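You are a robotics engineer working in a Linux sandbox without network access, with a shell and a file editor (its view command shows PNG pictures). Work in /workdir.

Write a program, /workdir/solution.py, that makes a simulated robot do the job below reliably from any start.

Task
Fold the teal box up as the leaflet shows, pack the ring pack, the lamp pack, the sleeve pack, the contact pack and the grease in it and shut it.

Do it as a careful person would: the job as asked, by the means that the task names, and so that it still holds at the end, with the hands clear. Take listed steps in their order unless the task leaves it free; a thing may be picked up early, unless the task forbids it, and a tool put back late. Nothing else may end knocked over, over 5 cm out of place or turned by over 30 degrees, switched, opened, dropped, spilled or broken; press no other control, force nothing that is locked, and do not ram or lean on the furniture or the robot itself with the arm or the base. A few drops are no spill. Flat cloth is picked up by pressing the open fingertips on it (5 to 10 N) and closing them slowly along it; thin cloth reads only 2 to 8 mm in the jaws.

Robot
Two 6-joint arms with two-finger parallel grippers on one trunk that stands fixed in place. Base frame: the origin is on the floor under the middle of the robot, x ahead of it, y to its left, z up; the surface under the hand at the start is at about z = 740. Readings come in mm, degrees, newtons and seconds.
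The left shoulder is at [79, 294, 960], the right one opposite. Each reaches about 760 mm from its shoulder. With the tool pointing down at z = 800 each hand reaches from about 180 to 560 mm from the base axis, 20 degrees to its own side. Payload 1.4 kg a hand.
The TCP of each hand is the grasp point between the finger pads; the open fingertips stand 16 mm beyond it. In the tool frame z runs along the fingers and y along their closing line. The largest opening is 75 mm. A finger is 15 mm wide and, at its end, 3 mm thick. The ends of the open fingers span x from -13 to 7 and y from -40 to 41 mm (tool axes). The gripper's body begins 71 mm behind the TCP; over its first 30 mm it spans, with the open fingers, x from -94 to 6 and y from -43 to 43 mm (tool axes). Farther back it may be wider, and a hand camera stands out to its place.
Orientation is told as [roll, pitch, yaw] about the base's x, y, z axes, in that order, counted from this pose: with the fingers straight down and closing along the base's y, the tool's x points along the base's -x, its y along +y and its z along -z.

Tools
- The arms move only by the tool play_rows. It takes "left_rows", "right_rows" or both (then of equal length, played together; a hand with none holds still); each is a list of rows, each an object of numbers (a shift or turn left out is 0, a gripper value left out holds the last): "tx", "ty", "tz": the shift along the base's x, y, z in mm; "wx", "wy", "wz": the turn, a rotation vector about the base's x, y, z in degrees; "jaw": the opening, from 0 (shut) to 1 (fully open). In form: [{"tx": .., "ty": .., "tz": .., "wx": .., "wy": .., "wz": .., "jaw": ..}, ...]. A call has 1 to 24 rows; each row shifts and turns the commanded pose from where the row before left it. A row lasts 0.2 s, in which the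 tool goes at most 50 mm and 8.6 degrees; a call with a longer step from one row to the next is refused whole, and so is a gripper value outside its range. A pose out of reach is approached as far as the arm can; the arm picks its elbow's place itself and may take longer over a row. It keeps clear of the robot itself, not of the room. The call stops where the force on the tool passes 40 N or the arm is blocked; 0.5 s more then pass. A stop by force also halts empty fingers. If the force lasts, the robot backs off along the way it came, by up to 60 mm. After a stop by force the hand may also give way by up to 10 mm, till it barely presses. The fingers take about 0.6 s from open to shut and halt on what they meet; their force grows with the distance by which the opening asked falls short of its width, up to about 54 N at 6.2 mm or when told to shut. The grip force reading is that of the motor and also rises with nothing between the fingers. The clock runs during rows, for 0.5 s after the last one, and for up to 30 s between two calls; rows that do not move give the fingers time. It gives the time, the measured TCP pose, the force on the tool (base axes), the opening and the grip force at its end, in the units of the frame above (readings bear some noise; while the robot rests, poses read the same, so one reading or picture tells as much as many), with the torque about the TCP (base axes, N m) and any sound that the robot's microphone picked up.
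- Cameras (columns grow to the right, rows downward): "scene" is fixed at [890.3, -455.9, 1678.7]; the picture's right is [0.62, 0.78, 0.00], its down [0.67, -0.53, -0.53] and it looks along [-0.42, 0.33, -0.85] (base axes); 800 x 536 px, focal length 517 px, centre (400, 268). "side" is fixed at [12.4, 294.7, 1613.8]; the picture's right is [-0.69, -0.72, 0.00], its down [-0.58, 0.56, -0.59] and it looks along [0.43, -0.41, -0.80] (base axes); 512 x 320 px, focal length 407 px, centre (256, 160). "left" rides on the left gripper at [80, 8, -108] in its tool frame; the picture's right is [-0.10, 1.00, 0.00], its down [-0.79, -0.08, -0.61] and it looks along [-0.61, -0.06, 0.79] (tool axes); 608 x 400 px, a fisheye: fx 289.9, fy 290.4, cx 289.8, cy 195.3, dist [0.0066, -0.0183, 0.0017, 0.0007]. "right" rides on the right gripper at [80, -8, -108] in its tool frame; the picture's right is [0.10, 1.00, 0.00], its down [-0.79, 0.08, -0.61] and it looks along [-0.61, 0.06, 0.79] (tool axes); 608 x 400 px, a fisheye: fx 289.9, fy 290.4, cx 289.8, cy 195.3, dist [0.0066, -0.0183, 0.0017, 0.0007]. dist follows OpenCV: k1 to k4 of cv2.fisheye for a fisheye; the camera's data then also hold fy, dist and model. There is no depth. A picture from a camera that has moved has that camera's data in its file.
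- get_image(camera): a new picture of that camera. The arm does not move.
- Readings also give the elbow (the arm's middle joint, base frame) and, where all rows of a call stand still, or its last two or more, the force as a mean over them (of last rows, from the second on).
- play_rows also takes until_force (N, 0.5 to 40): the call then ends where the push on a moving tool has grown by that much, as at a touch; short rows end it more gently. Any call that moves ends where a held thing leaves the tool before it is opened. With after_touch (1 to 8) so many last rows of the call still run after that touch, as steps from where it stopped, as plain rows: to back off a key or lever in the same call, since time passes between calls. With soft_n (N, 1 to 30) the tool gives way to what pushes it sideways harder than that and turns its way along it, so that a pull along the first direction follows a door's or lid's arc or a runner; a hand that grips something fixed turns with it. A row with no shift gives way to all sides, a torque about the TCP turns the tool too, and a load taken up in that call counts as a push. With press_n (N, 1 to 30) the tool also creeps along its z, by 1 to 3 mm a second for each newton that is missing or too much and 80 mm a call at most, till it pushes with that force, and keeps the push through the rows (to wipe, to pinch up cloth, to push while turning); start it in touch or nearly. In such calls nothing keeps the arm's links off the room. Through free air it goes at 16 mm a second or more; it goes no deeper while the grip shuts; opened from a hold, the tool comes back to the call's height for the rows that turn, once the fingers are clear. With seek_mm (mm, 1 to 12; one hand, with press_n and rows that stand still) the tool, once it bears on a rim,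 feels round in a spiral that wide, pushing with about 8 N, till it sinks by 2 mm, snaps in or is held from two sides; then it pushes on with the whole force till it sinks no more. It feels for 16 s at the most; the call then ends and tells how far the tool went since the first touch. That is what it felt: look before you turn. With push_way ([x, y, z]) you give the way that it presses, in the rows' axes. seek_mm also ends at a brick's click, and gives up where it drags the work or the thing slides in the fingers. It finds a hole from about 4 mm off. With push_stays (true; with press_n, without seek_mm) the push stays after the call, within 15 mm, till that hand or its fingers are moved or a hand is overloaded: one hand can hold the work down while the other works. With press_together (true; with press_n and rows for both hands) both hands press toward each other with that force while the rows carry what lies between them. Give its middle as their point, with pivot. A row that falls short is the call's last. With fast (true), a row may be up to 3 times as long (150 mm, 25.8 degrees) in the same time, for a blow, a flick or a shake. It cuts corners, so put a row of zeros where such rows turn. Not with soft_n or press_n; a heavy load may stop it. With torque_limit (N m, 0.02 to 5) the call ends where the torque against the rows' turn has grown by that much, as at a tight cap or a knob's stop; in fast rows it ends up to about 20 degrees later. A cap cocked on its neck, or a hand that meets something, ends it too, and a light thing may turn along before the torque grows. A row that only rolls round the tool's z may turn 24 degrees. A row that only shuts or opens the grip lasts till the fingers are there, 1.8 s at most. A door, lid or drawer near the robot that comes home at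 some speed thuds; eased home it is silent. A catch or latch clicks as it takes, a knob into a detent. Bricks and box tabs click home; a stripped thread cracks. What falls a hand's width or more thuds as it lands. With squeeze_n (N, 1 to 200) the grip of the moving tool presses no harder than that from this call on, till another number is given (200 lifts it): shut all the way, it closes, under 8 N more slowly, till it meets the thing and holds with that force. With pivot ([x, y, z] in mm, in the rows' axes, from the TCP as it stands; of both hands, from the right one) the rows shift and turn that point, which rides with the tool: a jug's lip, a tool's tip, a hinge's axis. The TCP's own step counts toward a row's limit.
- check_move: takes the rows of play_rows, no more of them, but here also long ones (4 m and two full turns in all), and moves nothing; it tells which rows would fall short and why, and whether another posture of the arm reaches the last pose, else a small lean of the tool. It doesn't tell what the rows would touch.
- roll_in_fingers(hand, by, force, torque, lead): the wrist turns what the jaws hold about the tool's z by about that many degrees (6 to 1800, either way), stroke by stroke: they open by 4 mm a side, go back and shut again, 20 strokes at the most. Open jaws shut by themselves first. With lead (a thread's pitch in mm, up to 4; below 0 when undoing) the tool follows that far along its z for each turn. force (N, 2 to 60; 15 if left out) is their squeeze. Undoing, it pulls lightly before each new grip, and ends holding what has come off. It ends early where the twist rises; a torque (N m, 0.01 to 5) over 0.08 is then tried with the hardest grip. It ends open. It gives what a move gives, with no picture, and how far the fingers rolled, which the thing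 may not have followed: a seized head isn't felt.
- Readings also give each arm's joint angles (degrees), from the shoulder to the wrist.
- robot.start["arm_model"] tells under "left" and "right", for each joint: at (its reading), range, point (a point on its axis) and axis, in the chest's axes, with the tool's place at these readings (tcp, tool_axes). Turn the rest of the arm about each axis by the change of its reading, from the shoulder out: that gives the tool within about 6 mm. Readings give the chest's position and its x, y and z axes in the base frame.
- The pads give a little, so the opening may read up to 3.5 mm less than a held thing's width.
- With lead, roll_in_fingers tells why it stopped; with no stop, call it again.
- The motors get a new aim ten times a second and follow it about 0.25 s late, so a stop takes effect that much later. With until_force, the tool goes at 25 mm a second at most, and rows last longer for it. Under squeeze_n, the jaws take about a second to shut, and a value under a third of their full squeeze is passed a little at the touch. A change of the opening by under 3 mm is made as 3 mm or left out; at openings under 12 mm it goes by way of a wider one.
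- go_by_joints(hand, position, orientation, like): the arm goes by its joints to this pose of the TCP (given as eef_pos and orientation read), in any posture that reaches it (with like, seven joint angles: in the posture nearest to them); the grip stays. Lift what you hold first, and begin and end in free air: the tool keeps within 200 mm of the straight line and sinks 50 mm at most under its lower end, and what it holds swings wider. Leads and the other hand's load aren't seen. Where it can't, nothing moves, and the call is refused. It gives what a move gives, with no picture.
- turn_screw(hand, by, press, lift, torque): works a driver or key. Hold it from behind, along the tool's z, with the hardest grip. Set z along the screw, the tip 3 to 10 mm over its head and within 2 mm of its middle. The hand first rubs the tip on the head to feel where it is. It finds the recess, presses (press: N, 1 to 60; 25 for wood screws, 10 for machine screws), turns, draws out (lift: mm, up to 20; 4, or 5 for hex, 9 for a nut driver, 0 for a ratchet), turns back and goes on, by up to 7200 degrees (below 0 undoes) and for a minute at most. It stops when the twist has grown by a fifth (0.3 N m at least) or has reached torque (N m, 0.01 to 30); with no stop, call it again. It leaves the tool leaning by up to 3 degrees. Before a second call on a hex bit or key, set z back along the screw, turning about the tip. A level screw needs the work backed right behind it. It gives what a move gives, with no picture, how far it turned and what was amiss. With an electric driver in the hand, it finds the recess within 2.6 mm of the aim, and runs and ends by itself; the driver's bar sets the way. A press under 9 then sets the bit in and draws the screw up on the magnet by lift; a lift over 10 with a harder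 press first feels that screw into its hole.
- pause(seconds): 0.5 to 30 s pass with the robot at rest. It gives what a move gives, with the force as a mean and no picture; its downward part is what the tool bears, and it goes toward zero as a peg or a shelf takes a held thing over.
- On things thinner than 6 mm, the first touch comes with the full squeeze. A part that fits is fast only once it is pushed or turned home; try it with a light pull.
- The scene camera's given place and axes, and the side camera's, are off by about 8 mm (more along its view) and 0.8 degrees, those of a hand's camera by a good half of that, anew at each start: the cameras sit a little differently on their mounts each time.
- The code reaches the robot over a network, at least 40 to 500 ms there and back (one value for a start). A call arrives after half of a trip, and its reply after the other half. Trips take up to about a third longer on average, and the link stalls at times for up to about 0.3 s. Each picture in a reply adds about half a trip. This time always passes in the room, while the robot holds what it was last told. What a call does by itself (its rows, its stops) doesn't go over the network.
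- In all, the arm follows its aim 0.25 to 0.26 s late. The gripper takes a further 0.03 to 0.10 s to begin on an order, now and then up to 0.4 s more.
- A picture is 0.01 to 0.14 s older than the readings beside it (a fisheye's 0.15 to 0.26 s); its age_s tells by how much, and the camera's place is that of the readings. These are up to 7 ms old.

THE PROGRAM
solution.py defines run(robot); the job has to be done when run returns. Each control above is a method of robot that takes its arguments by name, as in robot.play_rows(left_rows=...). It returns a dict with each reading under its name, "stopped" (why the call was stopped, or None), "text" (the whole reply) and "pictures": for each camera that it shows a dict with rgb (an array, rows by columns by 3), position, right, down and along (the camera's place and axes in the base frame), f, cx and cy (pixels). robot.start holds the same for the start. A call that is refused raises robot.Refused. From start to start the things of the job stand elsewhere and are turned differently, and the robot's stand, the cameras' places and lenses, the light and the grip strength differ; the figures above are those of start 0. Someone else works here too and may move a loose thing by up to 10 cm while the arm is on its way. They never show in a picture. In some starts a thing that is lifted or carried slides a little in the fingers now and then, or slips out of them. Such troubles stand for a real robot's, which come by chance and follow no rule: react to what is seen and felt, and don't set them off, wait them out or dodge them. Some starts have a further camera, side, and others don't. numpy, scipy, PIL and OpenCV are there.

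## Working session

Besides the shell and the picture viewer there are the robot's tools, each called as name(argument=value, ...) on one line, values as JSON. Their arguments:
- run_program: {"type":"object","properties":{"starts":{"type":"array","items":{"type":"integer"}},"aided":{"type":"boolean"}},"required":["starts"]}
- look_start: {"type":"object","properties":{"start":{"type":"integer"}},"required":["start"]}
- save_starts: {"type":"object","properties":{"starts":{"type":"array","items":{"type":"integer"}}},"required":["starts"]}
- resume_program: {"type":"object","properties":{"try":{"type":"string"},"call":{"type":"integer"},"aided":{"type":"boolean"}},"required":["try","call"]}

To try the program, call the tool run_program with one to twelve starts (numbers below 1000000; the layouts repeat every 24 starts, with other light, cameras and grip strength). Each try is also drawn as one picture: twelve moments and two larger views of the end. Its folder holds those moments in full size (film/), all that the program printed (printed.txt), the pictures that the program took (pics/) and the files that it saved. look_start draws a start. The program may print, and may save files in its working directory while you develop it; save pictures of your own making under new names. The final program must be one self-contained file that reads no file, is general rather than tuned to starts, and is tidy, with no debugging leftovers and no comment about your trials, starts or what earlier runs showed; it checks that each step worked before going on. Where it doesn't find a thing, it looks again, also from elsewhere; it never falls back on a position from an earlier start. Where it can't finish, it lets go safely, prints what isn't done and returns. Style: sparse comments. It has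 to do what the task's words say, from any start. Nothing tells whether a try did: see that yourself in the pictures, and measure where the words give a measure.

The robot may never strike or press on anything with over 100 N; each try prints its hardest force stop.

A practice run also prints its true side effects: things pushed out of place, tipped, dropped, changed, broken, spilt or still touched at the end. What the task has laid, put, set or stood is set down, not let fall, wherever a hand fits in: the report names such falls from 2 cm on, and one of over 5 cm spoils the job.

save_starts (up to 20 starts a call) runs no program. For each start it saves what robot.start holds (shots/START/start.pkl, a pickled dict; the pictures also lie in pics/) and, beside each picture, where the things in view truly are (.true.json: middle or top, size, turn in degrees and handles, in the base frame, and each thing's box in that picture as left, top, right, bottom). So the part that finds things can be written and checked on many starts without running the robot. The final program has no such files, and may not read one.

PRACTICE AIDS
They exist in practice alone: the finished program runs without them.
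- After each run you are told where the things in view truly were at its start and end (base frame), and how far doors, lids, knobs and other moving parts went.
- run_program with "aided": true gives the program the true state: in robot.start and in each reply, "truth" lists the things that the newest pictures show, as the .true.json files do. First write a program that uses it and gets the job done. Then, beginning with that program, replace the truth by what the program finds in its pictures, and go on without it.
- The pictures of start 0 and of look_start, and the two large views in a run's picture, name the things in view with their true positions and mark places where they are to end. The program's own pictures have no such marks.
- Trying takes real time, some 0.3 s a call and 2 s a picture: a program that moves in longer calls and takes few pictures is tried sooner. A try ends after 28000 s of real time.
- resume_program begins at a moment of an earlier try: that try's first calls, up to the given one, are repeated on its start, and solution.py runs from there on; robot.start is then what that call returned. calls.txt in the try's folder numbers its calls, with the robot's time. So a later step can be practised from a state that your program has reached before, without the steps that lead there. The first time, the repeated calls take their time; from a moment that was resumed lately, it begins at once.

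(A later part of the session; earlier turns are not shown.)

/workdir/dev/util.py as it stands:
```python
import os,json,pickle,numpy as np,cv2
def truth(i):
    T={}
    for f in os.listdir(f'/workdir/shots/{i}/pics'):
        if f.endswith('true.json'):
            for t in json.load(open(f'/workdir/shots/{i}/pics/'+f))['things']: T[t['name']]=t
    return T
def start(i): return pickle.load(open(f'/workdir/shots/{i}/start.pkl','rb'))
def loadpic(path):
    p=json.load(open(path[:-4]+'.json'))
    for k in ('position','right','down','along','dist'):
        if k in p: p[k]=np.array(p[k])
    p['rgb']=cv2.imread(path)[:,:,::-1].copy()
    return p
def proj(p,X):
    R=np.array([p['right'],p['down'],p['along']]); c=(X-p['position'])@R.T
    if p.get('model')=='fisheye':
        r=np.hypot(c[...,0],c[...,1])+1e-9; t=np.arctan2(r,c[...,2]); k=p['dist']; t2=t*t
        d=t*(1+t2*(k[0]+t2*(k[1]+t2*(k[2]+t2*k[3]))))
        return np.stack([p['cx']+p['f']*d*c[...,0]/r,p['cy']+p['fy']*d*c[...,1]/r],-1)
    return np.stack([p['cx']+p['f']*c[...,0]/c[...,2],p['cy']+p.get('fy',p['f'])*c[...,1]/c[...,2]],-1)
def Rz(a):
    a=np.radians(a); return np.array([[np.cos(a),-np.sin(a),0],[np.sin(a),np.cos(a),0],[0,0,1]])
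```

View /workdir/view/a.png

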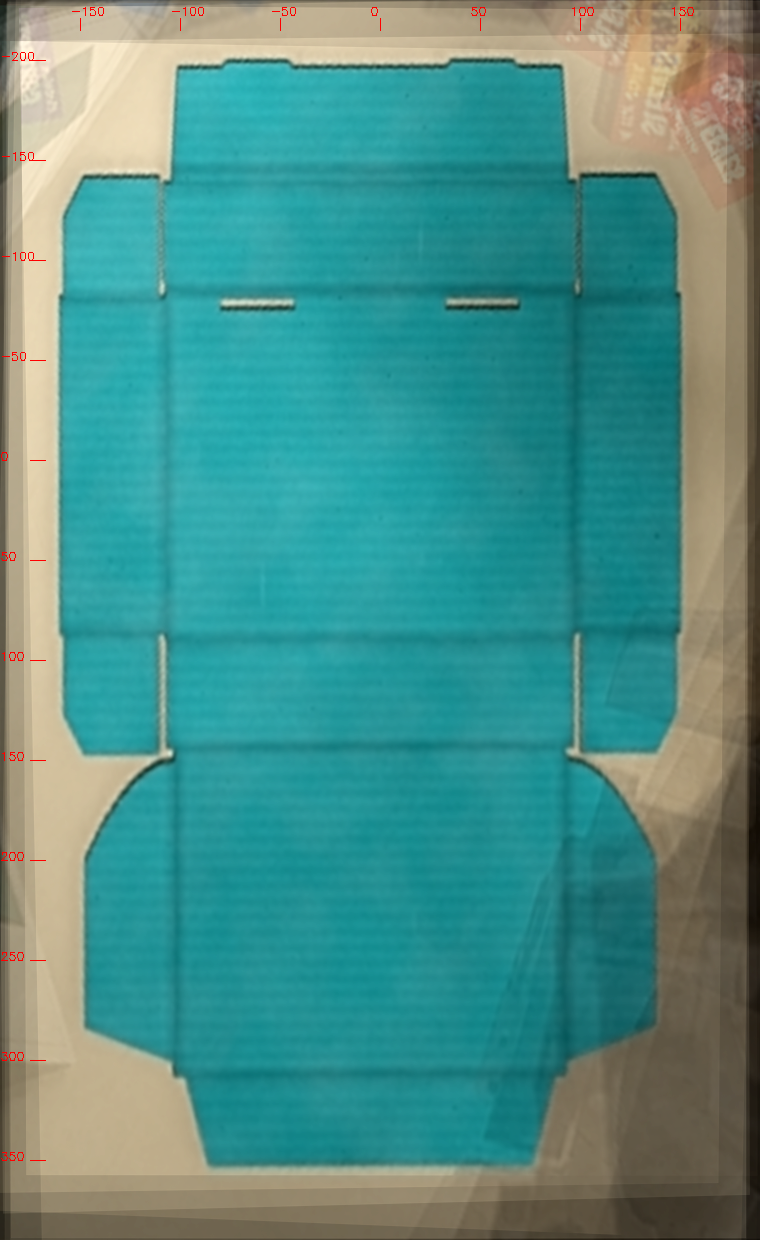

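```bash
cd /workdir/dev; cat > kin.py <<'E'
import numpy as np
from scipy.spatial.transform import Rotation as Rot
R0=np.diag([-1.,1,-1])
def rpy(o): return Rot.from_euler('xyz',o,degrees=True).as_matrix()@R0
def rv(v): return Rot.from_rotvec(np.asarray(v,float),degrees=True).as_matrix()
def logr(R): return Rot.from_matrix(R).as_rotvec(degrees=True)
def rod(a,t):
    K=np.array([[0,-a[2],a[1]],[a[2],0,-a[0]],[-a[1],a[0],0]]); return np.eye(3)+np.sin(t)*K+(1-np.cos(t))*K@K
IDX=[0,1,3,4,5,6]
class Kin:
    def __init__(s,m,chest=(0,0,960)):
        s.q0=np.array(m['at'])[IDX]; s.lim=np.array(m['range'])[IDX]
        s.pt=np.array(m['point'])[IDX]+chest; s.ax=np.array(m['axis'])[IDX]; s.ax/=np.linalg.norm(s.ax,axis=1)[:,None]
        s.tcp=np.array(m['tcp'])+chest; s.R=Rot.from_matrix(np.array(m['tool_axes']).T).as_matrix()
    def fk(s,q,full=False):
        R=np.eye(3); t=np.zeros(3); P=[];A=[]
        for i in range(6):
            P.append(R@s.pt[i]+t); A.append(R@s.ax[i])
            Ri=rod(s.ax[i],np.radians(q[i]-s.q0[i])); t=R@(s.pt[i]-Ri@s.pt[i])+t; R=R@Ri
        p=R@s.tcp+t
        return (p,R@s.R,np.array(P),np.array(A)) if full else (p,R@s.R)
    def ik(s,p,R,q=None,it=40):
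        q=np.array(s.q0 if q is None else q,float)
        for _ in range(it):
            pp,RR,P,A=s.fk(q,True)
            e=np.r_[p-pp,np.radians(logr(R@RR.T))*200]
            if np.abs(e).max()<0.05: break
            J=np.r_[np.cross(A,pp-P).T,A.T*200]
            d=np.degrees(np.linalg.solve(J.T@J+np.eye(6)*(4+0.01*e@e),J.T@e))
            q=np.clip(q+d*min(1,25/np.abs(d).max()),s.lim[:,0],s.lim[:,1])
        return q,np.linalg.norm(e)
E
cat > reach.py <<'E'
from util import *; from kin import *
s=start(0); K={h:Kin(s['arm_model'][h]) for h in('left','right')}
k=K['right']
np.set_printoptions(precision=1,suppress=True,linewidth=200)
p,R,P,A=k.fk([0,0,90,90,90,0],True); print(p,R,P,A,sep='\n')
p,R,P,A=K['left'].fk([0,0,90,90,90,0],True); print(p,P,A,sep='\n')
# max reach vs outward pitch, roll about tool z
for pitch in (-30,-15,0,15,30,45,60,75):
  out=[]
  for roll in (0,45,90,115):
    ok=[]
    for x in range(100,900,10):
        q,e=k.ik(np.array([x,-300,757.]),rv([0,-pitch,0])@rv([0,0,roll])@R0,[0,60,90,60,90,roll])
        if e<1: ok.append(x-60)
    out.append((min(ok),max(ok)) if ok else None)
  print(pitch,out)
E
python3 reach.py
```

```text
[ 281.  -300.  1043.7]
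[[-1. -0. -0.]
 [-0.  1. -0.]
 [ 0. -0. -1.]]
[[  60.  -300.   919.1]
 [  80.  -300.   960. ]
 [  80.  -300.  1224. ]
 [ 325.  -300.  1283.9]
 [ 364.5 -300.  1210. ]
 [ 325.  -300.  1174.6]]
[[ 0.  0.  1.]
 [-0.  1.  0.]
 [-0.  1.  0.]
 [-0.  1. -0.]
 [-1. -0.  0.]
 [-0. -0. -1.]]
[ 281.   300.  1043.7]
[[  60.   300.   919.1]
 [  80.   299.9  960. ]
 [  80.   300.  1224. ]
 [ 325.   299.9 1284. ]
 [ 364.5  299.9 1210. ]
 [ 325.   300.  1174.7]]
[[ 0.  0. -1.]
 [ 0.  1.  0.]
 [ 0.  1.  0.]
 [ 0.  1.  0.]
 [ 1. -0. -0.]
 [ 0.  0.  1.]]
-30 [(40, 350), (40, 360), (40, 380), None]
-15 [(40, 420), (40, 440), (40, 460), None]
0 [(60, 490), (60, 500), (90, 530), None]
15 [(120, 550), (130, 560), (160, 590), None]
30 [(190, 610), (200, 620), (220, 650), None]
45 [(250, 670), (40, 680), (40, 700), None]
60 [(320, 720), (80, 720), (40, 730), None]
75 [(460, 740), (130, 740), (40, 740), (180, 220)]
```

```bash
cd /workdir/dev; cat > rig.py <<'E'
import time,pickle,re,numpy as np
from kin import *
from util import Rz,proj
np.set_printoptions(precision=1,suppress=True,linewidth=200)
H=('left','right')
SHORT={'right front ear':'RFe','left front ear':'LFe','right back ear':'RBe','left back ear':'LBe','right side':'R','left side':'L','front wall':'F','wall top':'T','inner wall':'I','back wall':'B','lid':'Lid','right lid wing':'Rw','left lid wing':'Lw'}
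def tool(z,y):
    z=np.array(z,float); z/=np.linalg.norm(z); y=np.array(y,float); y-=z*(y@z); y/=np.linalg.norm(y)
    return np.stack([np.cross(y,z),y,z],1)
class Rig:
    def __init__(s,robot):
        s.r=robot; s.last={}; s.T={}; s.log=[]; s.n=0; s.t0=time.time()
        s.take(robot.start)
        if 'left_eef_pos' not in s.last: s.take(robot.pause(seconds=0.5)); s.n+=1
        s.K={h:Kin(m) for h,m in pickle.load(open('/workdir/shots/0/start.pkl','rb'))['arm_model'].items()}
        s.cmd={h:s.pose(h) for h in H}
    def take(s,r):
        s.last.update(r)
        s.seen=[t['name'] for t in r.get('truth',[])]
        for t in r.get('truth',[]): s.T[t['name']]=t
        s.log.append({k:v for k,v in r.items() if k!='pictures'})
        return r
    def pose(s,h): return np.array(s.last[h+'_eef_pos']),rpy(s.last[h+'_orientation'])
    def q(s,h): return np.array(s.last[h+'_joint angles'])[IDX]
    def box(s):
        b=s.T['teal box']; return np.array([*b['centre'][:2],740.]),Rz(b['yaw'])
    def state(s):
        b=s.T.get('teal box',{})
        return f"box {b.get('centre')} {b.get('yaw')} t{b.get('tilt')} "+' '.join(f"{SHORT.get(n[9:],n[9:])}={s.T[n]['now']:.0f}" for n in sorted(s.seen) if 'now' in s.T[n])
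    def say(s,tag,hands,r):
        ex=[l for l in r['text'].split('\n') if not re.match(r'(time|left_|right_|chest|left joints|right joints)',l)]
        print(f"#{s.n} {tag} t={s.last['time']} rt={time.time()-s.t0:.0f}",r.get('stopped') or '',ex or '')
        for h in hands:
            p,R=s.pose(h); c,C=s.cmd[h]
            print(f"   {h[0]} p={p} d={p-c} dr={logr(R@C.T)} F={np.array(s.last[h+'_ft_force'])} o={s.last[h+'_opening']} g={s.last[h+'_finger_force']}")
        print('   '+s.state(),flush=True)
    def call(s,name,tag='',hands=(),**kw):
        r=s.take(getattr(s.r,name)(**kw)); s.n+=1
        if tag: s.say(tag,hands,r)
        return r
    def pic(s,c,tag=''):
        return s.call('get_image',tag,camera=c)['pictures'][c]
    def dense(s,h,way,mm,deg):
        p,R=s.cmd[h]; out=[]
        for w in way:
            p1=p if w[0] is None else np.array(w[0],float); R1=R if len(w)<2 or w[1] is None else w[1]
            v=logr(R1@R.T); n=max(1,int(np.ceil(max(np.linalg.norm(p1-p)/mm,np.linalg.norm(v)/deg))))
            for i in range(1,n+1): out.append((p+(p1-p)*i/n,rv(v*i/n)@R,w[2] if len(w)>2 else None))
            p,R=p1,R1
        return out
    def go(s,tag,left=None,right=None,mm=45,deg=8,**kw):
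        W={h:s.dense(h,w,mm,deg) for h,w in(('left',left),('right',right)) if w}
        n=max(len(w) for w in W.values())
        for h in W: W[h]+=[W[h][-1]]*(n-len(W[h]))
        for a in range(0,n,24):
            args={}
            for h in W:
                rows=[]; p,R=s.cmd[h]
                for p1,R1,j in W[h][a:a+24]:
                    row=dict(zip(('tx','ty','tz','wx','wy','wz'),map(float,np.round(np.r_[p1-p,logr(R1@R.T)],4))))
                    if j is not None: row['jaw']=float(np.clip(j/75,0,1))
                    rows.append(row); p,R=p1,R1
                args[h+'_rows']=rows; s.cmd[h]=(p,R)
            r=s.call('play_rows',tag,list(W),**args,**kw)
            if r['stopped'] or 'press_n' in kw:
                for h in W: s.cmd[h]=s.pose(h)
                if r['stopped']: break
        return r
    def save(s): pickle.dump(s.log,open('log.pkl','wb'))
E
cat > /workdir/solution.py <<'E'
import sys; sys.path.insert(0,'/workdir/dev')
from rig import *
def run(robot):
    g=Rig(robot); c,B=g.box(); print(g.state())
    g.go('up',left=[([330,300,950],R0,0)],right=[([400,-100,900],R0,0)])
    g.pic('right'); g.pic('scene','pic')
    g.go('over',right=[([400,-100,790],R0)])
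    g.pic('right')
    g.go('touch',right=[([400,-100,740],R0)],until_force=5,mm=5)
    g.call('pause','p',['right'],seconds=0.5)
    g.pic('right')
    g.go('zero',right=[(None,)])
    g.go('up3',right=[(g.cmd['right'][0]+[0,0,3],)])
    g.go('up10',right=[(g.cmd['right'][0]+[0,0,10],)])
    for k in range(8):
        g.go('dn3',right=[(g.cmd['right'][0]-[0,0,3],)])
    g.go('up30',right=[(g.cmd['right'][0]+[0,0,30],)])
    g.save()
E
```

```text
(no output)
```

run_program(starts=[8,7], aided=true)

```text
start 8: the program ran to its end; ended at 18 s after 20 calls; force stops 0; side effects: none; picture: runs/004_start8/film.png
truly, at the start (base frame, mm): teal box middle [505.0, 21.0, 741.0], turned 161.0 degrees; ring pack middle [612.0, 309.0, 750.0], turned -54.0 degrees; teal box inside top [505.0, 19.0, 743.0], turned 161.0 degrees; lamp pack middle [536.0, 373.0, 751.0], turned -38.0 degrees; sleeve pack middle [393.0, 244.0, 750.0], turned -137.0 degrees; contact pack middle [462.0, 310.0, 749.0], turned 155.0 degrees; grease middle [301.0, 219.0, 750.0], turned -89.0 degrees; teal box right back ear middle [347.0, -43.0, 741.0], turned to 0.0 degrees (shut 90.0, open 0.0); teal box right side middle [384.0, 63.0, 741.0], turned to 0.0 degrees (shut 90.0, open 0.0); teal box right lid wing middle [320.0, -152.0, 741.0], turned to 0.0 degrees (shut 90.0, open 0.0); teal box right front ear middle [422.0, 169.0, 741.0], turned to -0.0 degrees (shut 90.0, open 0.0); teal box back wall middle [468.0, -86.0, 741.0], turned to -0.0 degrees (shut 90.0, open 0.0); green patch lead middle [287.0, 473.0, 743.0]; green patch plug middle [405.0, 439.0, 745.0], turned -78.0 degrees; teal box lid middle [432.0, -188.0, 741.0], turned to 0.0 degrees (shut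 90.0, open 0.0); teal box front wall middle [543.0, 128.0, 741.0], turned to -0.0 degrees (shut 90.0, open 0.0)
truly, at the end (base frame, mm): teal box middle [505.0, 21.0, 741.0], turned 161.0 degrees; ring pack middle [612.0, 309.0, 750.0], turned -54.0 degrees; teal box inside top [505.0, 19.0, 743.0], turned 161.0 degrees; lamp pack middle [536.0, 373.0, 751.0], turned -38.0 degrees; sleeve pack middle [393.0, 244.0, 750.0], turned -137.0 degrees; contact pack middle [462.0, 310.0, 749.0], turned 155.0 degrees; grease middle [301.0, 219.0, 750.0], turned -89.0 degrees; teal box back wall middle [468.0, -86.0, 741.0], turned to -0.0 degrees (shut 90.0, open 0.0); teal box lid middle [432.0, -188.0, 741.0], turned to 0.0 degrees (shut 90.0, open 0.0); teal box right back ear middle [347.0, -43.0, 741.0], turned to 0.0 degrees (shut 90.0, open 0.0); teal box right lid wing middle [320.0, -152.0, 741.0], turned to 0.0 degrees (shut 90.0, open 0.0); teal box right side middle [384.0, 63.0, 741.0], turned to 0.0 degrees (shut 90.0, open 0.0); teal box lid flap middle [398.0, -286.0, 741.0], turned to 0.0 degrees (shut 90.0, open 0.0); teal box left lid wing middle [542.0, -230.0, 741.0], turned to 0.0 degrees (shut 90.0, open 0.0); teal box left back ear middle [589.0, -128.0, 741.0], turned to 0.0 degrees (shut 90.0, open 0.0); teal box left side middle [626.0, -21.0, 741.0], turned to 0.0 degrees (shut 90.0, open 0.0)
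truly, parts that move: teal box right back ear turns from 90 (shut) to 0 (open) degrees: 0 at the start, 0 to 0 on the way, 0 at the end; teal box right side turns from 90 (shut) to 0 (open) degrees: 0 at the start, 0 to 0 on the way, 0 at the end; teal box right lid wing turns from 90 (shut) to 0 (open) degrees: 0 at the start, 0 to 0 on the way, 0 at the end; teal box right front ear turns from 90 (shut) to 0 (open) degrees: -0 at the start, -0 to -0 on the way, -0 at the end; teal box back wall turns from 90 (shut) to 0 (open) degrees: -0 at the start, -0 to -0 on the way, -0 at the end; teal box lid turns from 90 (shut) to 0 (open) degrees: 0 at the start, 0 to 0 on the way, 0 at the end; teal box front wall turns from 90 (shut) to 0 (open) degrees: -0 at the start, -0 to -0 on the way, -0 at the end; teal box lid flap turns from 90 (shut) to 0 (open) degrees: 0 at the start, 0 to 0 on the way, 0 at the end
   r p=[ 400.  -100.5  769.5] d=[-0.1  0.7  0. ] dr=[-0.  -0.1  0.1] F=[ 0.8  0.7 -0.4] o=0.0 g=41.2
   box [505.0, 21.0, 741.0] 161.0 t0 B=-0 LBe=0 Lw=0 L=0 Lid=0 lid flap=0 RBe=0 Rw=0 R=0
#10 up3 t=8.8 rt=37  
   r p=[ 399.8 -101.6  770.1] d=[-0.3 -0.4 -2.4] dr=[-0.1  0.1  0. ] F=[-5.5 -2.1 -1. ] o=0.0 g=41.8
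   box [505.0, 21.0, 741.0] 161.0 t0 B=-0 LBe=0 Lw=0 L=0 Lid=0 lid flap=0 RBe=0 Rw=0 R=0
#11 up10 t=9.7 rt=39  
   r p=[ 398.6 -102.3  780.6] d=[-1.5 -1.1 -1.9] dr=[-0.1  0.2  0. ] F=[-4.6 -1.3 -0.3] o=0.0 g=41.5
   box [505.0, 21.0, 741.0] 161.0 t0 B=-0 LBe=0 Lw=0 L=0 Lid=0 lid flap=0 RBe=0 Rw=0 R=0
#12 dn3 t=10.6 rt=42  
   r p=[ 399.2 -101.5  780.3] d=[-0.9 -0.3  0.8] dr=[0. 0. 0.] F=[1.8 0.9 0.2] o=0.0 g=41.1
   box [505.0, 21.0, 741.0] 161.0 t0 B=-0 LBe=0 Lw=0 L=0 Lid=0 lid flap=0 RBe=0 Rw=0 R=0
#13 dn3 t=11.4 rt=45  
   r p=[ 399.9 -100.5  779.6] d=[-0.2  0.7  3.1] dr=[ 0.1 -0.2  0.1] F=[-0.6 -1.   1.4] o=0.0 g=41.4
   box [505.0, 21.0, 741.0] 161.0 t0 B=-0 LBe=0 Lw=0 L=0 Lid=0 lid flap=0 RBe=0 Rw=0 R=0
#14 dn3 t=12.3 rt=48  
   r p=[ 400.4 -100.2  778.5] d=[0.3 1.  5. ] dr=[ 0.2 -0.3  0.1] F=[-0.5 -0.7  0.6] o=0.0 g=40.9
   box [505.0, 21.0, 741.0] 161.0 t0 B=-0 LBe=0 Lw=0 L=0 Lid=0 lid flap=0 RBe=0 Rw=0 R=0
#15 dn3 t=13.2 rt=50  
   r p=[ 400.6 -100.6  775.2] d=[0.5 0.6 4.7] dr=[ 0.2 -0.3  0. ] F=[-2.2 -1.1  0.9] o=0.0 g=41.0
   box [505.0, 21.0, 741.0] 161.0 t0 B=-0 LBe=0 Lw=0 L=0 Lid=0 lid flap=0 RBe=0 Rw=0 R=0
#16 dn3 t=14.0 rt=54  
   r p=[399.9 -99.  772. ] d=[-0.2  2.2  4.5] dr=[ 0.2 -0.4  0.2] F=[-6.1 -3.3  1.9] o=0.0 g=41.2
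   box [505.0, 21.0, 741.0] 161.0 t0 B=-0 LBe=0 Lw=0 L=0 Lid=0 lid flap=0 RBe=0 Rw=0 R=0
#17 dn3 t=14.9 rt=57  
   r p=[ 401.1 -100.3  769.3] d=[1.  0.9 4.8] dr=[ 0.2 -0.4  0. ] F=[-0.1 -0.3  0.8] o=0.0 g=41.3
   box [505.0, 21.0, 741.0] 161.0 t0 B=-0 LBe=0 Lw=0 L=0 Lid=0 lid flap=0 RBe=0 Rw=0 R=0
#18 dn3 t=15.8 rt=60  
   r p=[401.2 -99.9 766.4] d=[1.1 1.3 4.9] dr=[ 0.2 -0.5  0. ] F=[0.3 0.  0.7] o=0.0 g=41.4
   box [505.0, 21.0, 741.0] 161.0 t0 B=-0 LBe=0 Lw=0 L=0 Lid=0 lid flap=0 RBe=0 Rw=0 R=0
#19 dn3 t=16.6 rt=63  
   r p=[ 401.1 -100.7  763.5] d=[1.  0.5 5. ] dr=[ 0.2 -0.4  0. ] F=[-1.8 -0.5  0.7] o=0.0 g=40.9
   box [505.0, 21.0, 741.0] 161.0 t0 B=-0 LBe=0 Lw=0 L=0 Lid=0 lid flap=0 RBe=0 Rw=0 R=0
#20 up30 t=17.6 rt=65  
   r p=[ 397.4 -101.6  786.7] d=[-2.7 -0.4 -1.8] dr=[-0.2  0.3  0.1] F=[ 0.2 -0.7 -2.2] o=0.0 g=41.3
   box [505.0, 21.0, 741.0] 161.0 t0 B=-0 LBe=0 Lw=0 L=0 Lid=0 lid flap=0 RBe=0 Rw=0 R=0

start 7: the program ran to its end; ended at 21 s after 20 calls; force stops 0; side effects: none; picture: runs/004_start7/film.png
truly, at the start (base frame, mm): teal box middle [504.0, -145.0, 741.0], turned 171.0 degrees; ring pack middle [630.0, 179.0, 750.0], turned 137.0 degrees; teal box inside top [504.0, -147.0, 743.0], turned 171.0 degrees; lamp pack middle [548.0, 314.0, 751.0], turned -74.0 degrees; sleeve pack middle [408.0, 271.0, 750.0], turned -46.0 degrees; contact pack middle [353.0, 197.0, 749.0], turned -17.0 degrees; grease middle [313.0, 89.0, 750.0], turned -116.0 degrees; teal box right side middle [377.0, -125.0, 741.0], turned to 0.0 degrees (shut 90.0, open 0.0); teal box right front ear middle [395.0, -14.0, 741.0], turned to -0.0 degrees (shut 90.0, open 0.0); green patch plug middle [405.0, 369.0, 745.0], turned -78.0 degrees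; teal box right back ear middle [360.0, -237.0, 741.0], turned to 0.0 degrees (shut 90.0, open 0.0); green patch lead middle [287.0, 403.0, 743.0]; teal box front wall middle [521.0, -33.0, 741.0], turned to -0.0 degrees (shut 90.0, open 0.0); teal box wall top middle [526.0, -3.0, 741.0], turned to -0.0 degrees (shut 90.0, open 0.0); teal box inner wall middle [531.0, 26.0, 741.0], turned to -0.0 degrees (shut 90.0, open 0.0); teal box back wall middle [487.0, -257.0, 741.0], turned to -0.0 degrees (shut 90.0, open 0.0)
truly, at the end (base frame, mm): teal box middle [504.0, -145.0, 742.0], turned 171.0 degrees; ring pack middle [630.0, 179.0, 750.0], turned 137.0 degrees; teal box inside top [504.0, -147.0, 743.0], turned 171.0 degrees; lamp pack middle [548.0, 314.0, 751.0], turned -74.0 degrees; sleeve pack middle [408.0, 271.0, 750.0], turned -46.0 degrees; contact pack middle [353.0, 197.0, 749.0], turned -17.0 degrees; grease middle [313.0, 89.0, 750.0], turned -116.0 degrees; teal box right side middle [377.0, -125.0, 741.0], turned to -0.0 degrees (shut 90.0, open 0.0); teal box right front ear middle [395.0, -14.0, 742.0], turned to 0.0 degrees (shut 90.0, open 0.0); teal box right back ear middle [360.0, -237.0, 742.0], turned to 0.0 degrees (shut 90.0, open 0.0); teal box front wall middle [521.0, -33.0, 742.0], turned to 0.0 degrees (shut 90.0, open 0.0); teal box wall top middle [526.0, -3.0, 742.0], turned to -0.0 degrees (shut 90.0, open 0.0); teal box back wall middle [487.0, -257.0, 742.0], turned to -0.0 degrees (shut 90.0, open 0.0); teal box inner wall middle [531.0, 26.0, 742.0], turned to -0.0 degrees (shut 90.0, open 0.0); green patch plug middle [405.0, 369.0, 745.0], turned -78.0 degrees; green patch lead middle [287.0, 403.0, 743.0]
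truly, parts that move: teal box right side turns from 90 (shut) to 0 (open) degrees: 0 at the start, 0 to 0 on the way, -0 at the end; teal box right front ear turns from 90 (shut) to 0 (open) degrees: -0 at the start, -0 to -0 on the way, 0 at the end; teal box right back ear turns from 90 (shut) to 0 (open) degrees: 0 at the start, 0 to 0 on the way, 0 at the end; teal box front wall turns from 90 (shut) to 0 (open) degrees: -0 at the start, -0 to -0 on the way, 0 at the end; teal box wall top turns from 90 (shut) to 0 (open) degrees: -0 at the start, -0 to -0 on the way, -0 at the end; teal box inner wall turns from 90 (shut) to 0 (open) degrees: -0 at the start, -0 to -0 on the way, -0 at the end; teal box back wall turns from 90 (shut) to 0 (open) degrees: -0 at the start, -0 to -0 on the way, -0 at the end
[401.  -98.4 760. ] d=[-0.3  0.3 -0.1] dr=[0. 0. 0.] F=[1.9 0.9 0.1] o=0.0 g=38.9
   box [504.0, -145.0, 742.0] 171.0 t0 B=-0 F=0 I=-0 RBe=0 RFe=0 R=-0 T=-0
#9 zero t=9.7 rt=37  
   r p=[400.9 -98.4 759.9] d=[-0.4  0.3 -0.2] dr=[0. 0. 0.] F=[ 1.5 -0.3 -0.3] o=0.0 g=39.2
   box [504.0, -145.0, 742.0] 171.0 t0 B=-0 F=0 I=-0 RBe=0 RFe=0 R=-0 T=-0
#10 up3 t=10.8 rt=41  
   r p=[400.8 -99.2 760.1] d=[-0.5 -0.5 -3. ] dr=[-0.1  0.1 -0.1] F=[ 1.8  1.2 -0.5] o=0.0 g=39.5
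   box [504.0, -145.0, 742.0] 171.0 t0 B=-0 F=0 I=-0 RBe=0 RFe=0 R=0 T=-0
#11 up10 t=11.8 rt=43  
   r p=[ 399.6 -100.1  769.7] d=[-1.7 -1.4 -3.4] dr=[ 0.1  0.4 -0.2] F=[ 2.3  0.6 -0.9] o=0.0 g=38.7
   box [504.0, -145.0, 742.0] 171.0 t0 B=-0 F=0 I=-0 RBe=0 RFe=0 R=0 T=-0
#12 dn3 t=12.8 rt=46  
   r p=[399.6 -99.5 769. ] d=[-1.7 -0.8 -1.1] dr=[ 0.1  0.3 -0.1] F=[-0.4 -0.2  0.6] o=0.0 g=39.4
   box [504.0, -145.0, 742.0] 171.0 t0 B=-0 F=0 I=-0 RBe=0 RFe=0 R=0 T=-0
#13 dn3 t=13.9 rt=49  
   r p=[400.7 -99.2 767.9] d=[-0.6 -0.5  0.8] dr=[ 0.3 -0.1 -0.1] F=[0.1 1.  0.6] o=0.0 g=39.1
   box [504.0, -145.0, 742.0] 171.0 t0 B=-0 F=0 I=-0 RBe=0 RFe=0 R=0 T=-0
#14 dn3 t=14.9 rt=52  
   r p=[400.6 -99.2 766.2] d=[-0.7 -0.5  2.1] dr=[ 0.3 -0.2 -0.1] F=[-2.7 -1.5  1.7] o=0.0 g=39.1
   box [504.0, -145.0, 742.0] 171.0 t0 B=-0 F=0 I=-0 RBe=0 RFe=0 R=0 T=-0
#15 dn3 t=15.9 rt=56  
   r p=[400.5 -99.9 763.2] d=[-0.8 -1.2  2.1] dr=[ 0.3 -0.2 -0.2] F=[-6.  -2.5  2.1] o=0.0 g=39.6
   box [504.0, -145.0, 742.0] 171.0 t0 B=-0 F=0 I=-0 RBe=0 RFe=0 R=0 T=-0
#16 dn3 t=17.0 rt=60  
   r p=[399.8 -99.8 761. ] d=[-1.5 -1.1  2.9] dr=[ 0.3  0.  -0.1] F=[-0.7 -0.5  1.4] o=0.0 g=39.3
   box [504.0, -145.0, 742.0] 171.0 t0 B=-0 F=0 I=-0 RBe=0 RFe=0 R=0 T=-0
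#17 dn3 t=18.0 rt=64  
   r p=[400.7 -99.5 759.5] d=[-0.6 -0.8  4.4] dr=[ 0.3 -0.2 -0.2] F=[-0.9 -0.6  1.7] o=0.0 g=39.1
   box [504.0, -145.0, 741.0] 171.0 t0 B=-0 F=0 I=-0 RBe=0 RFe=0 R=-0 T=-0
#18 dn3 t=19.0 rt=71  
   r p=[400.7 -99.6 759.4] d=[-0.6 -0.9  7.3] dr=[ 0.3 -0.2 -0.2] F=[-1.4 -0.6  3. ] o=0.0 g=38.9
   box [504.0, -145.0, 741.0] 171.0 t0 B=-0 F=0 I=-0 RBe=0 RFe=0 R=-0 T=-0
#19 dn3 t=20.1 rt=78  
   r p=[400.8 -99.9 759. ] d=[-0.5 -1.2  9.9] dr=[ 0.3 -0.2 -0.2] F=[-0.9  0.2  6.4] o=0.0 g=39.3
   box [504.0, -145.0, 742.0] 171.0 t0 B=-0 F=0 I=-0 RBe=0 RFe=0 R=-0 T=-0
#20 up30 t=21.1 rt=85  
   r p=[ 395.7 -103.7  774.2] d=[-5.6 -5.  -4.9] dr=[-0.2  0.9 -0.2] F=[ 1.7  0.8 -2.7] o=0.0 g=38.9
   box [504.0, -145.0, 742.0] 171.0 t0 B=-0 F=0 I=-0 RBe=0 RFe=0 R=-0 T=-0
```

```bash
cd /workdir; ls runs; cat runs/*start8/printed.txt; grep '^#' runs/*start7/printed.txt | tail -3; ls -l --time-style=full-iso runs/*start8/ runs/*start7/
```

```text
003_start0
004_start7
004_start8
box [505.0, 21.0, 741.0] 161.0 t0 B=-0 F=-0 Lid=0 RBe=0 RFe=-0 Rw=0 R=0
#1 up t=1.7 rt=6  
   l p=[325.6 298.  951.3] d=[-4.4 -2.   1.3] dr=[-0.2  0.6  0.2] F=[-1.8 -0.2 -1.2] o=0.0 g=40.8
   r p=[ 400.5 -101.5  899.6] d=[ 0.5 -1.5 -0.4] dr=[-0.2 -0.3 -0. ] F=[ 2.4  1.7 -0.5] o=0.0 g=41.4
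   box [505.0, 21.0, 741.0] 161.0 t0 B=-0 LBe=0 Lw=0 Lid=0 lid flap=0 RBe=0 Rw=0 R=0
#3 pic t=1.7 rt=11  ['taken']
   box [505.0, 21.0, 741.0] 161.0 t0 B=-0 LBe=0 Lw=0 Lid=0 lid flap=0 RBe=0 Rw=0 R=0
#4 over t=3.5 rt=15  
   r p=[ 402.4 -100.5  793.2] d=[ 2.4 -0.5  3.2] dr=[-0.1 -0.5 -0.2] F=[-0.2 -0.7  1. ] o=0.0 g=40.9
   box [505.0, 21.0, 741.0] 161.0 t0 B=-0 LBe=0 Lw=0 L=0 Lid=0 lid flap=0 RBe=0 Rw=0 R=0
#6 touch t=5.6 rt=25 stopped in row 6 (right hand): the force on the tool changed by as much as was asked; the commanded pose now lies on the row's line, as far along as the tool got ["stopped in row 6 (right hand): the force on the tool changed by as much as was asked; the commanded pose now lies on the row's line, as far along as the tool got"]
   r p=[ 400.1 -101.2  769.5] d=[ 0.1 -1.2 29.5] dr=[-0.4  0.1 -0.2] F=[ 0.3  0.2 -1.4] o=0.0 g=41.2
   box [505.0, 21.0, 741.0] 161.0 t0 B=-0 LBe=0 Lw=0 L=0 Lid=0 lid flap=0 RBe=0 Rw=0 R=0
#7 p t=6.8 rt=29  
   r p=[ 400.  -100.4  769.5] d=[-0.1  0.8  0. ] dr=[-0.  -0.1  0.1] F=[0.5 0.5 0.6] o=0.0 g=40.9
   box [505.0, 21.0, 741.0] 161.0 t0 B=-0 LBe=0 Lw=0 L=0 Lid=0 lid flap=0 RBe=0 Rw=0 R=0
#9 zero t=7.9 rt=34  
   r p=[ 400.  -100.5  769.5] d=[-0.1  0.7  0. ] dr=[-0.  -0.1  0.1] F=[ 0.8  0.7 -0.4] o=0.0 g=41.2
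   box [505.0, 21.0, 741.0] 161.0 t0 B=-0 LBe=0 Lw=0 L=0 Lid=0 lid flap=0 RBe=0 Rw=0 R=0
#10 up3 t=8.8 rt=37  
   r p=[ 399.8 -101.6  770.1] d=[-0.3 -0.4 -2.4] dr=[-0.1  0.1  0. ] F=[-5.5 -2.1 -1. ] o=0.0 g=41.8
   box [505.0, 21.0, 741.0] 161.0 t0 B=-0 LBe=0 Lw=0 L=0 Lid=0 lid flap=0 RBe=0 Rw=0 R=0
#11 up10 t=9.7 rt=39  
   r p=[ 398.6 -102.3  780.6] d=[-1.5 -1.1 -1.9] dr=[-0.1  0.2  0. ] F=[-4.6 -1.3 -0.3] o=0.0 g=41.5
   box [505.0, 21.0, 741.0] 161.0 t0 B=-0 LBe=0 Lw=0 L=0 Lid=0 lid flap=0 RBe=0 Rw=0 R=0
#12 dn3 t=10.6 rt=42  
   r p=[ 399.2 -101.5  780.3] d=[-0.9 -0.3  0.8] dr=[0. 0. 0.] F=[1.8 0.9 0.2] o=0.0 g=41.1
   box [505.0, 21.0, 741.0] 161.0 t0 B=-0 LBe=0 Lw=0 L=0 Lid=0 lid flap=0 RBe=0 Rw=0 R=0
#13 dn3 t=11.4 rt=45  
   r p=[ 399.9 -100.5  779.6] d=[-0.2  0.7  3.1] dr=[ 0.1 -0.2  0.1] F=[-0.6 -1.   1.4] o=0.0 g=41.4
   box [505.0, 21.0, 741.0] 161.0 t0 B=-0 LBe=0 Lw=0 L=0 Lid=0 lid flap=0 RBe=0 Rw=0 R=0
#14 dn3 t=12.3 rt=48  
   r p=[ 400.4 -100.2  778.5] d=[0.3 1.  5. ] dr=[ 0.2 -0.3  0.1] F=[-0.5 -0.7  0.6] o=0.0 g=40.9
   box [505.0, 21.0, 741.0] 161.0 t0 B=-0 LBe=0 Lw=0 L=0 Lid=0 lid flap=0 RBe=0 Rw=0 R=0
#15 dn3 t=13.2 rt=50  
   r p=[ 400.6 -100.6  775.2] d=[0.5 0.6 4.7] dr=[ 0.2 -0.3  0. ] F=[-2.2 -1.1  0.9] o=0.0 g=41.0
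   box [505.0, 21.0, 741.0] 161.0 t0 B=-0 LBe=0 Lw=0 L=0 Lid=0 lid flap=0 RBe=0 Rw=0 R=0
#16 dn3 t=14.0 rt=54  
   r p=[399.9 -99.  772. ] d=[-0.2  2.2  4.5] dr=[ 0.2 -0.4  0.2] F=[-6.1 -3.3  1.9] o=0.0 g=41.2
   box [505.0, 21.0, 741.0] 161.0 t0 B=-0 LBe=0 Lw=0 L=0 Lid=0 lid flap=0 RBe=0 Rw=0 R=0
#17 dn3 t=14.9 rt=57  
   r p=[ 401.1 -100.3  769.3] d=[1.  0.9 4.8] dr=[ 0.2 -0.4  0. ] F=[-0.1 -0.3  0.8] o=0.0 g=41.3
   box [505.0, 21.0, 741.0] 161.0 t0 B=-0 LBe=0 Lw=0 L=0 Lid=0 lid flap=0 RBe=0 Rw=0 R=0
#18 dn3 t=15.8 rt=60  
   r p=[401.2 -99.9 766.4] d=[1.1 1.3 4.9] dr=[ 0.2 -0.5  0. ] F=[0.3 0.  0.7] o=0.0 g=41.4
   box [505.0, 21.0, 741.0] 161.0 t0 B=-0 LBe=0 Lw=0 L=0 Lid=0 lid flap=0 RBe=0 Rw=0 R=0
#19 dn3 t=16.6 rt=63  
   r p=[ 401.1 -100.7  763.5] d=[1.  0.5 5. ] dr=[ 0.2 -0.4  0. ] F=[-1.8 -0.5  0.7] o=0.0 g=40.9
   box [505.0, 21.0, 741.0] 161.0 t0 B=-0 LBe=0 Lw=0 L=0 Lid=0 lid flap=0 RBe=0 Rw=0 R=0
#20 up30 t=17.6 rt=65  
   r p=[ 397.4 -101.6  786.7] d=[-2.7 -0.4 -1.8] dr=[-0.2  0.3  0.1] F=[ 0.2 -0.7 -2.2] o=0.0 g=41.3
   box [505.0, 21.0, 741.0] 161.0 t0 B=-0 LBe=0 Lw=0 L=0 Lid=0 lid flap=0 RBe=0 Rw=0 R=0
#18 dn3 t=19.0 rt=71  
#19 dn3 t=20.1 rt=78  
#20 up30 t=21.1 rt=85  
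runs/004_start7/:
total 1216
-rw-r--r-- 1 agent agent     378 1970-01-01 00:00:00.000000000 +0000 calls.txt
drwxr-xr-x 2 agent agent    4096 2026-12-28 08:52:32.734821451 +0000 film
-rw-r--r-- 1 agent agent 1130229 1970-01-01 00:00:00.000000000 +0000 film.png
-rw-r--r-- 1 agent agent   92145 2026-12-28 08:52:17.163601465 +0000 log.pkl
drwxr-xr-x 2 agent agent    4096 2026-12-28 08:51:25.428703929 +0000 pics
-rw-r--r-- 1 agent agent    3708 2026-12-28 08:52:17.162820882 +0000 printed.txt
-rw-r--r-- 1 agent agent     725 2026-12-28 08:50:51.377714139 +0000 solution.py

runs/004_start8/:
total 1264
-rw-r--r-- 1 agent agent     376 1970-01-01 00:00:00.000000000 +0000 calls.txt
drwxr-xr-x 2 agent agent    4096 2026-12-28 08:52:12.578820715 +0000 film
-rw-r--r-- 1 agent agent 1178096 1970-01-01 00:00:00.000000000 +0000 film.png
-rw-r--r-- 1 agent agent   93930 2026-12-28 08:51:56.720273324 +0000 log.pkl
drwxr-xr-x 2 agent agent    4096 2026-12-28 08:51:22.021578412 +0000 pics
-rw-r--r-- 1 agent agent    3969 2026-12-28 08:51:56.714899614 +0000 printed.txt
-rw-r--r-- 1 agent agent     725 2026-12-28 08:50:50.015130160 +0000 solution.py
```

```bash
cd /workdir; cat > dev/mont.py <<'E'
import sys,glob,os
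from PIL import Image,ImageDraw
# usage: mont.py out cols width files...
out,cols,w=sys.argv[1],int(sys.argv[2]),int(sys.argv[3]); fs=sys.argv[4:]
h=int(w*0.665); rows=(len(fs)+cols-1)//cols
M=Image.new('RGB',(cols*w,rows*h))
for k,f in enumerate(fs):
    crop=None
    if '@' in f: f,c=f.split('@'); crop=tuple(map(int,c.split(',')))
    im=Image.open(f).convert('RGB')
    if crop: im=im.crop(crop)
    s=min(w/im.width,h/im.height); im=im.resize((int(im.width*s),int(im.height*s)),Image.LANCZOS)
    ImageDraw.Draw(im).text((3,3),f.split('/')[-3]+' '+os.path.basename(f)[:-4] if f.count('/')>1 else f,fill='yellow',stroke_width=1,stroke_fill='black')
    M.paste(im,((k%cols)*w,(k//cols)*h))
M.save('/workdir/view/'+out+'.png')
E
ls runs/004_start8/pics; python3 dev/mont.py a 2 760 runs/004_start8/pics/00{2,5,8}_right.png runs/004_start8/pics/003_scene.png
```

```text
000_left.json
000_left.png
000_right.json
000_right.png
000_scene.json
000_scene.png
000_side.json
000_side.png
002_right.json
002_right.png
003_scene.json
003_scene.png
005_right.json
005_right.png
008_right.json
008_right.png
```

View /workdir/view/a.png

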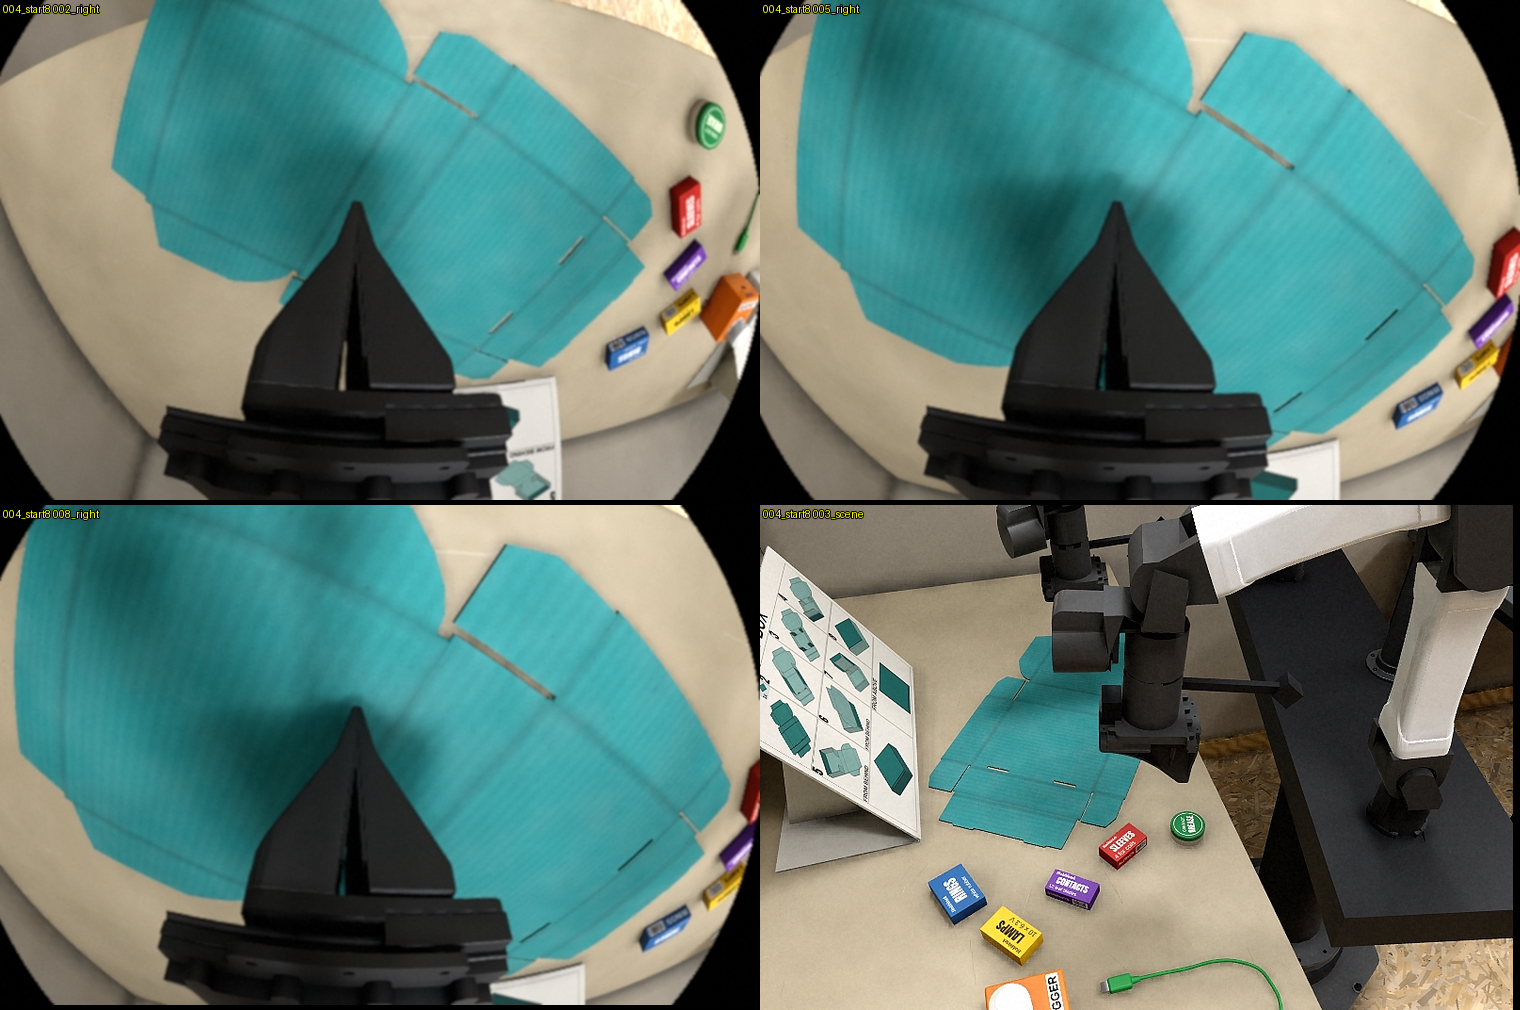

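```bash
cd /workdir/dev; cat > flat.py <<'E'
from util import *; from kin import *
from scipy.optimize import least_squares
from scipy import ndimage as ni
half=[(0,-198.5),(39,-198.5),(41,-201.5),(72,-201.5),(74,-198.5),(96,-198.5),(98.5,-146.5),(98.5,-140),(102,-140),(102,-84),(105,-84),(105,-143.5),(143,-143.5),(153.5,-123),(153.5,-84),(155,-84),(155,84),(153.5,84),(153.5,123),(143,143.5),(105,143.5),(105,84),(102,84),(102,140),(98,140),(98,146),(110,151),(122,162),(133,178),(143,198),(143,281),(98,297),(98,304),(92,304),(81,350),(0,350)]
OUT=np.array(half[1:-1]+[(-x,y) for x,y in half[-2:0:-1]],float)
def sdf(poly=OUT):
    S=4; m=np.zeros((900*S,700*S),np.uint8); cv2.fillPoly(m,[np.round((poly+[350,370])*S*16).astype(np.int32)],1,shift=4)
    d=(cv2.distanceTransform(1-m,cv2.DIST_L2,0)-cv2.distanceTransform(m,cv2.DIST_L2,0))/S
    return lambda P: ni.map_coordinates(d,[(P[:,1]+370)*S,(P[:,0]+350)*S],order=1,mode='nearest')
D=sdf()
def rays(p,uv):
    x=(uv[:,0]-p['cx'])/p['f']; y=(uv[:,1]-p['cy'])/p.get('fy',p['f'])
    if p.get('model')=='fisheye':
        d=np.hypot(x,y)+1e-9; t=d.copy(); k=p['dist']
        for _ in range(6): t2=t*t; t=d/(1+t2*(k[0]+t2*(k[1]+t2*(k[2]+t2*k[3]))))
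        return np.stack([np.sin(t)*x/d,np.sin(t)*y/d,np.cos(t)],1)
    v=np.stack([x,y,np.ones_like(x)],1); return v/np.linalg.norm(v,axis=1)[:,None]
def edgepts(p):
    f=cv2.GaussianBlur(p['rgb'].astype(np.float32),(0,0),0.8); s=f.mean(-1)
    t=((f[...,1]+f[...,2])/2-f[...,0])/(s+12)
    hue=(f[...,1]-f[...,2])/(s+12)
    m=((t>0.25)&(np.abs(hue)<0.3)&(s>25)).astype(np.uint8)
    n,l,st,_=cv2.connectedComponentsWithStats(m); m=np.isin(l,[i for i in range(1,n) if st[i,4]>0.15*st[1:,4].max()]).astype(np.uint8)
    pts=np.concatenate([c[:,0] for c in cv2.findContours(m,cv2.RETR_LIST,cv2.CHAIN_APPROX_NONE)[0]]).astype(float)
    g=cv2.GaussianBlur(m.astype(np.float32),(0,0),1.5); gy,gx=np.gradient(g)
    S=lambda a,P: ni.map_coordinates(a,[P[...,1],P[...,0]],order=1,mode='nearest')
    nrm=-np.stack([S(gx,pts),S(gy,pts)],1); nrm/=np.linalg.norm(nrm,axis=1)[:,None]+1e-9
    ks=np.arange(-4,4.1,0.5); prof=S(f[...,0],pts[:,None]+nrm[:,None]*ks[:,None])
    ok=(prof[:,-1]>prof[:,0]+25)&(prof[:,-1]>75)&(S(t,pts+4*nrm)<0.1)
    w=np.clip((prof-prof[:,:1])/(prof[:,-1:]-prof[:,:1]+1e-6),0,1); off=4-np.trapezoid(w,ks,axis=1)
    return (pts+nrm*off[:,None])[ok]
def fit(p,c,B,z=741.5):
    uv=edgepts(p); v=rays(p,uv)@np.array([p['right'],p['down'],p['along']])
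    def res(x,sc=1):
        d=v@rv(x[3:]).T; o=p['position']+x[:3]; k=(z-o[2])/d[:,2]; P=(o+d*k[:,None]-c)@B
        return np.r_[D(P)/np.abs(k)*p['f'],x[:3]/15,x[3:]/4]
    x=np.zeros(6)
    for fs in (10,3,1): x=least_squares(res,x,loss='cauchy',f_scale=fs).x
    q=dict(p); q['position']=p['position']+x[:3]
    for k in('right','down','along'): q[k]=rv(x[3:])@p[k]
    return q,x,np.median(np.abs(res(x))),len(uv)
def rect(p,c,B,S=2,z=742):
    GX,GY=np.meshgrid(np.arange(-180,180,1/S),np.arange(-220,370,1/S))
    X=np.stack([GX,GY,np.zeros_like(GX)],-1)@B.T+[c[0],c[1],z]; uv=proj(p,X).astype(np.float32)
    im=cv2.remap(p['rgb'],uv[...,0],uv[...,1],cv2.INTER_CUBIC)
    for a,b in zip(OUT,np.roll(OUT,1,0)):
        for t in np.arange(0,1,4/np.linalg.norm(a-b)): cv2.circle(im,tuple(np.round((a+(b-a)*t+[180,220])*S).astype(int)),0,(255,0,0),-1)
    return im
if __name__=='__main__':
    np.set_printoptions(precision=1,suppress=True,linewidth=200)
    ims=[]
    for st in (8,7):
        b=truth(st)['teal box']; c=np.array(b['centre'],float); B=Rz(b['yaw'])
        for n in ('000','002','005','008'):
            p=loadpic(f'/workdir/runs/004_start{st}/pics/{n}_right.png'); q,x,e,N=fit(p,c,B)
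            tip=np.array([80,8,-124.])
            print(st,n,x,round(e,2),N,'tip err',x[:3]+(rv(x[3:])-np.eye(3))@tip)
            if n in('002','005') and st==7 or (st==8 and n=='005'): ims.append(rect(q,c,B))
    cv2.imwrite('/workdir/view/a.png',np.hstack(ims)[:,:,::-1])
    for st in range(24):
        b=truth(st)['teal box']; c=np.array(b['centre'],float); B=Rz(b['yaw']); s=start(st)
        p=s['pictures']['right']; q,x,e,N=fit(p,c,B); q2,x2,e2,N2=fit(s['pictures']['scene'],c,B)
        print(st,x,round(e,2),N,'tip err',x[:3]+(rv(x[3:])-np.eye(3))@tip,'| scene',x2,round(e2,2),N2)
E
python3 flat.py
```

```text
8 000 [ 15.6 -11.    0.1  -2.8   3.6   4.7] 0.28 600 tip err [  7.  -10.9  -5. ]
8 002 [12.7 -9.3  0.9 -1.   4.   4.5] 0.3 832 tip err [ 3.  -5.5 -4.6]
8 005 [13.2 -9.9  0.7 -1.   4.2  4.6] 0.44 1098 tip err [ 3.2 -6.  -4.9]
8 008 [ 13.5 -11.    0.   -0.9   4.1   4.5] 0.51 1149 tip err [ 3.7 -7.  -5.5]
7 000 [-6.7  1.7  0.7  0.5 -1.   0.1] 0.31 813 tip err [-4.5  2.9  2.2]
7 002 [-7.7  0.5 -1.6  0.3 -1.2  0.2] 0.32 1012 tip err [-5.2  1.6  0.1]
7 005 [-7.4  0.6 -3.2  0.3 -1.4  0.3] 0.46 981 tip err [-4.5  1.6 -1.2]Traceback (most recent call last):
  File "/workdir/dev/flat.py", line 55, in <module>
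    p=loadpic(f'/workdir/runs/004_start{st}/pics/{n}_right.png'); q,x,e,N=fit(p,c,B)
  File "/workdir/dev/util.py", line 10, in loadpic
    p=json.load(open(path[:-4]+'.json'))
                ~~~~^^^^^^^^^^^^^^^^^^^
FileNotFoundError: [Errno 2] No such file or directory: '/workdir/runs/004_start7/pics/008_right.json'
```

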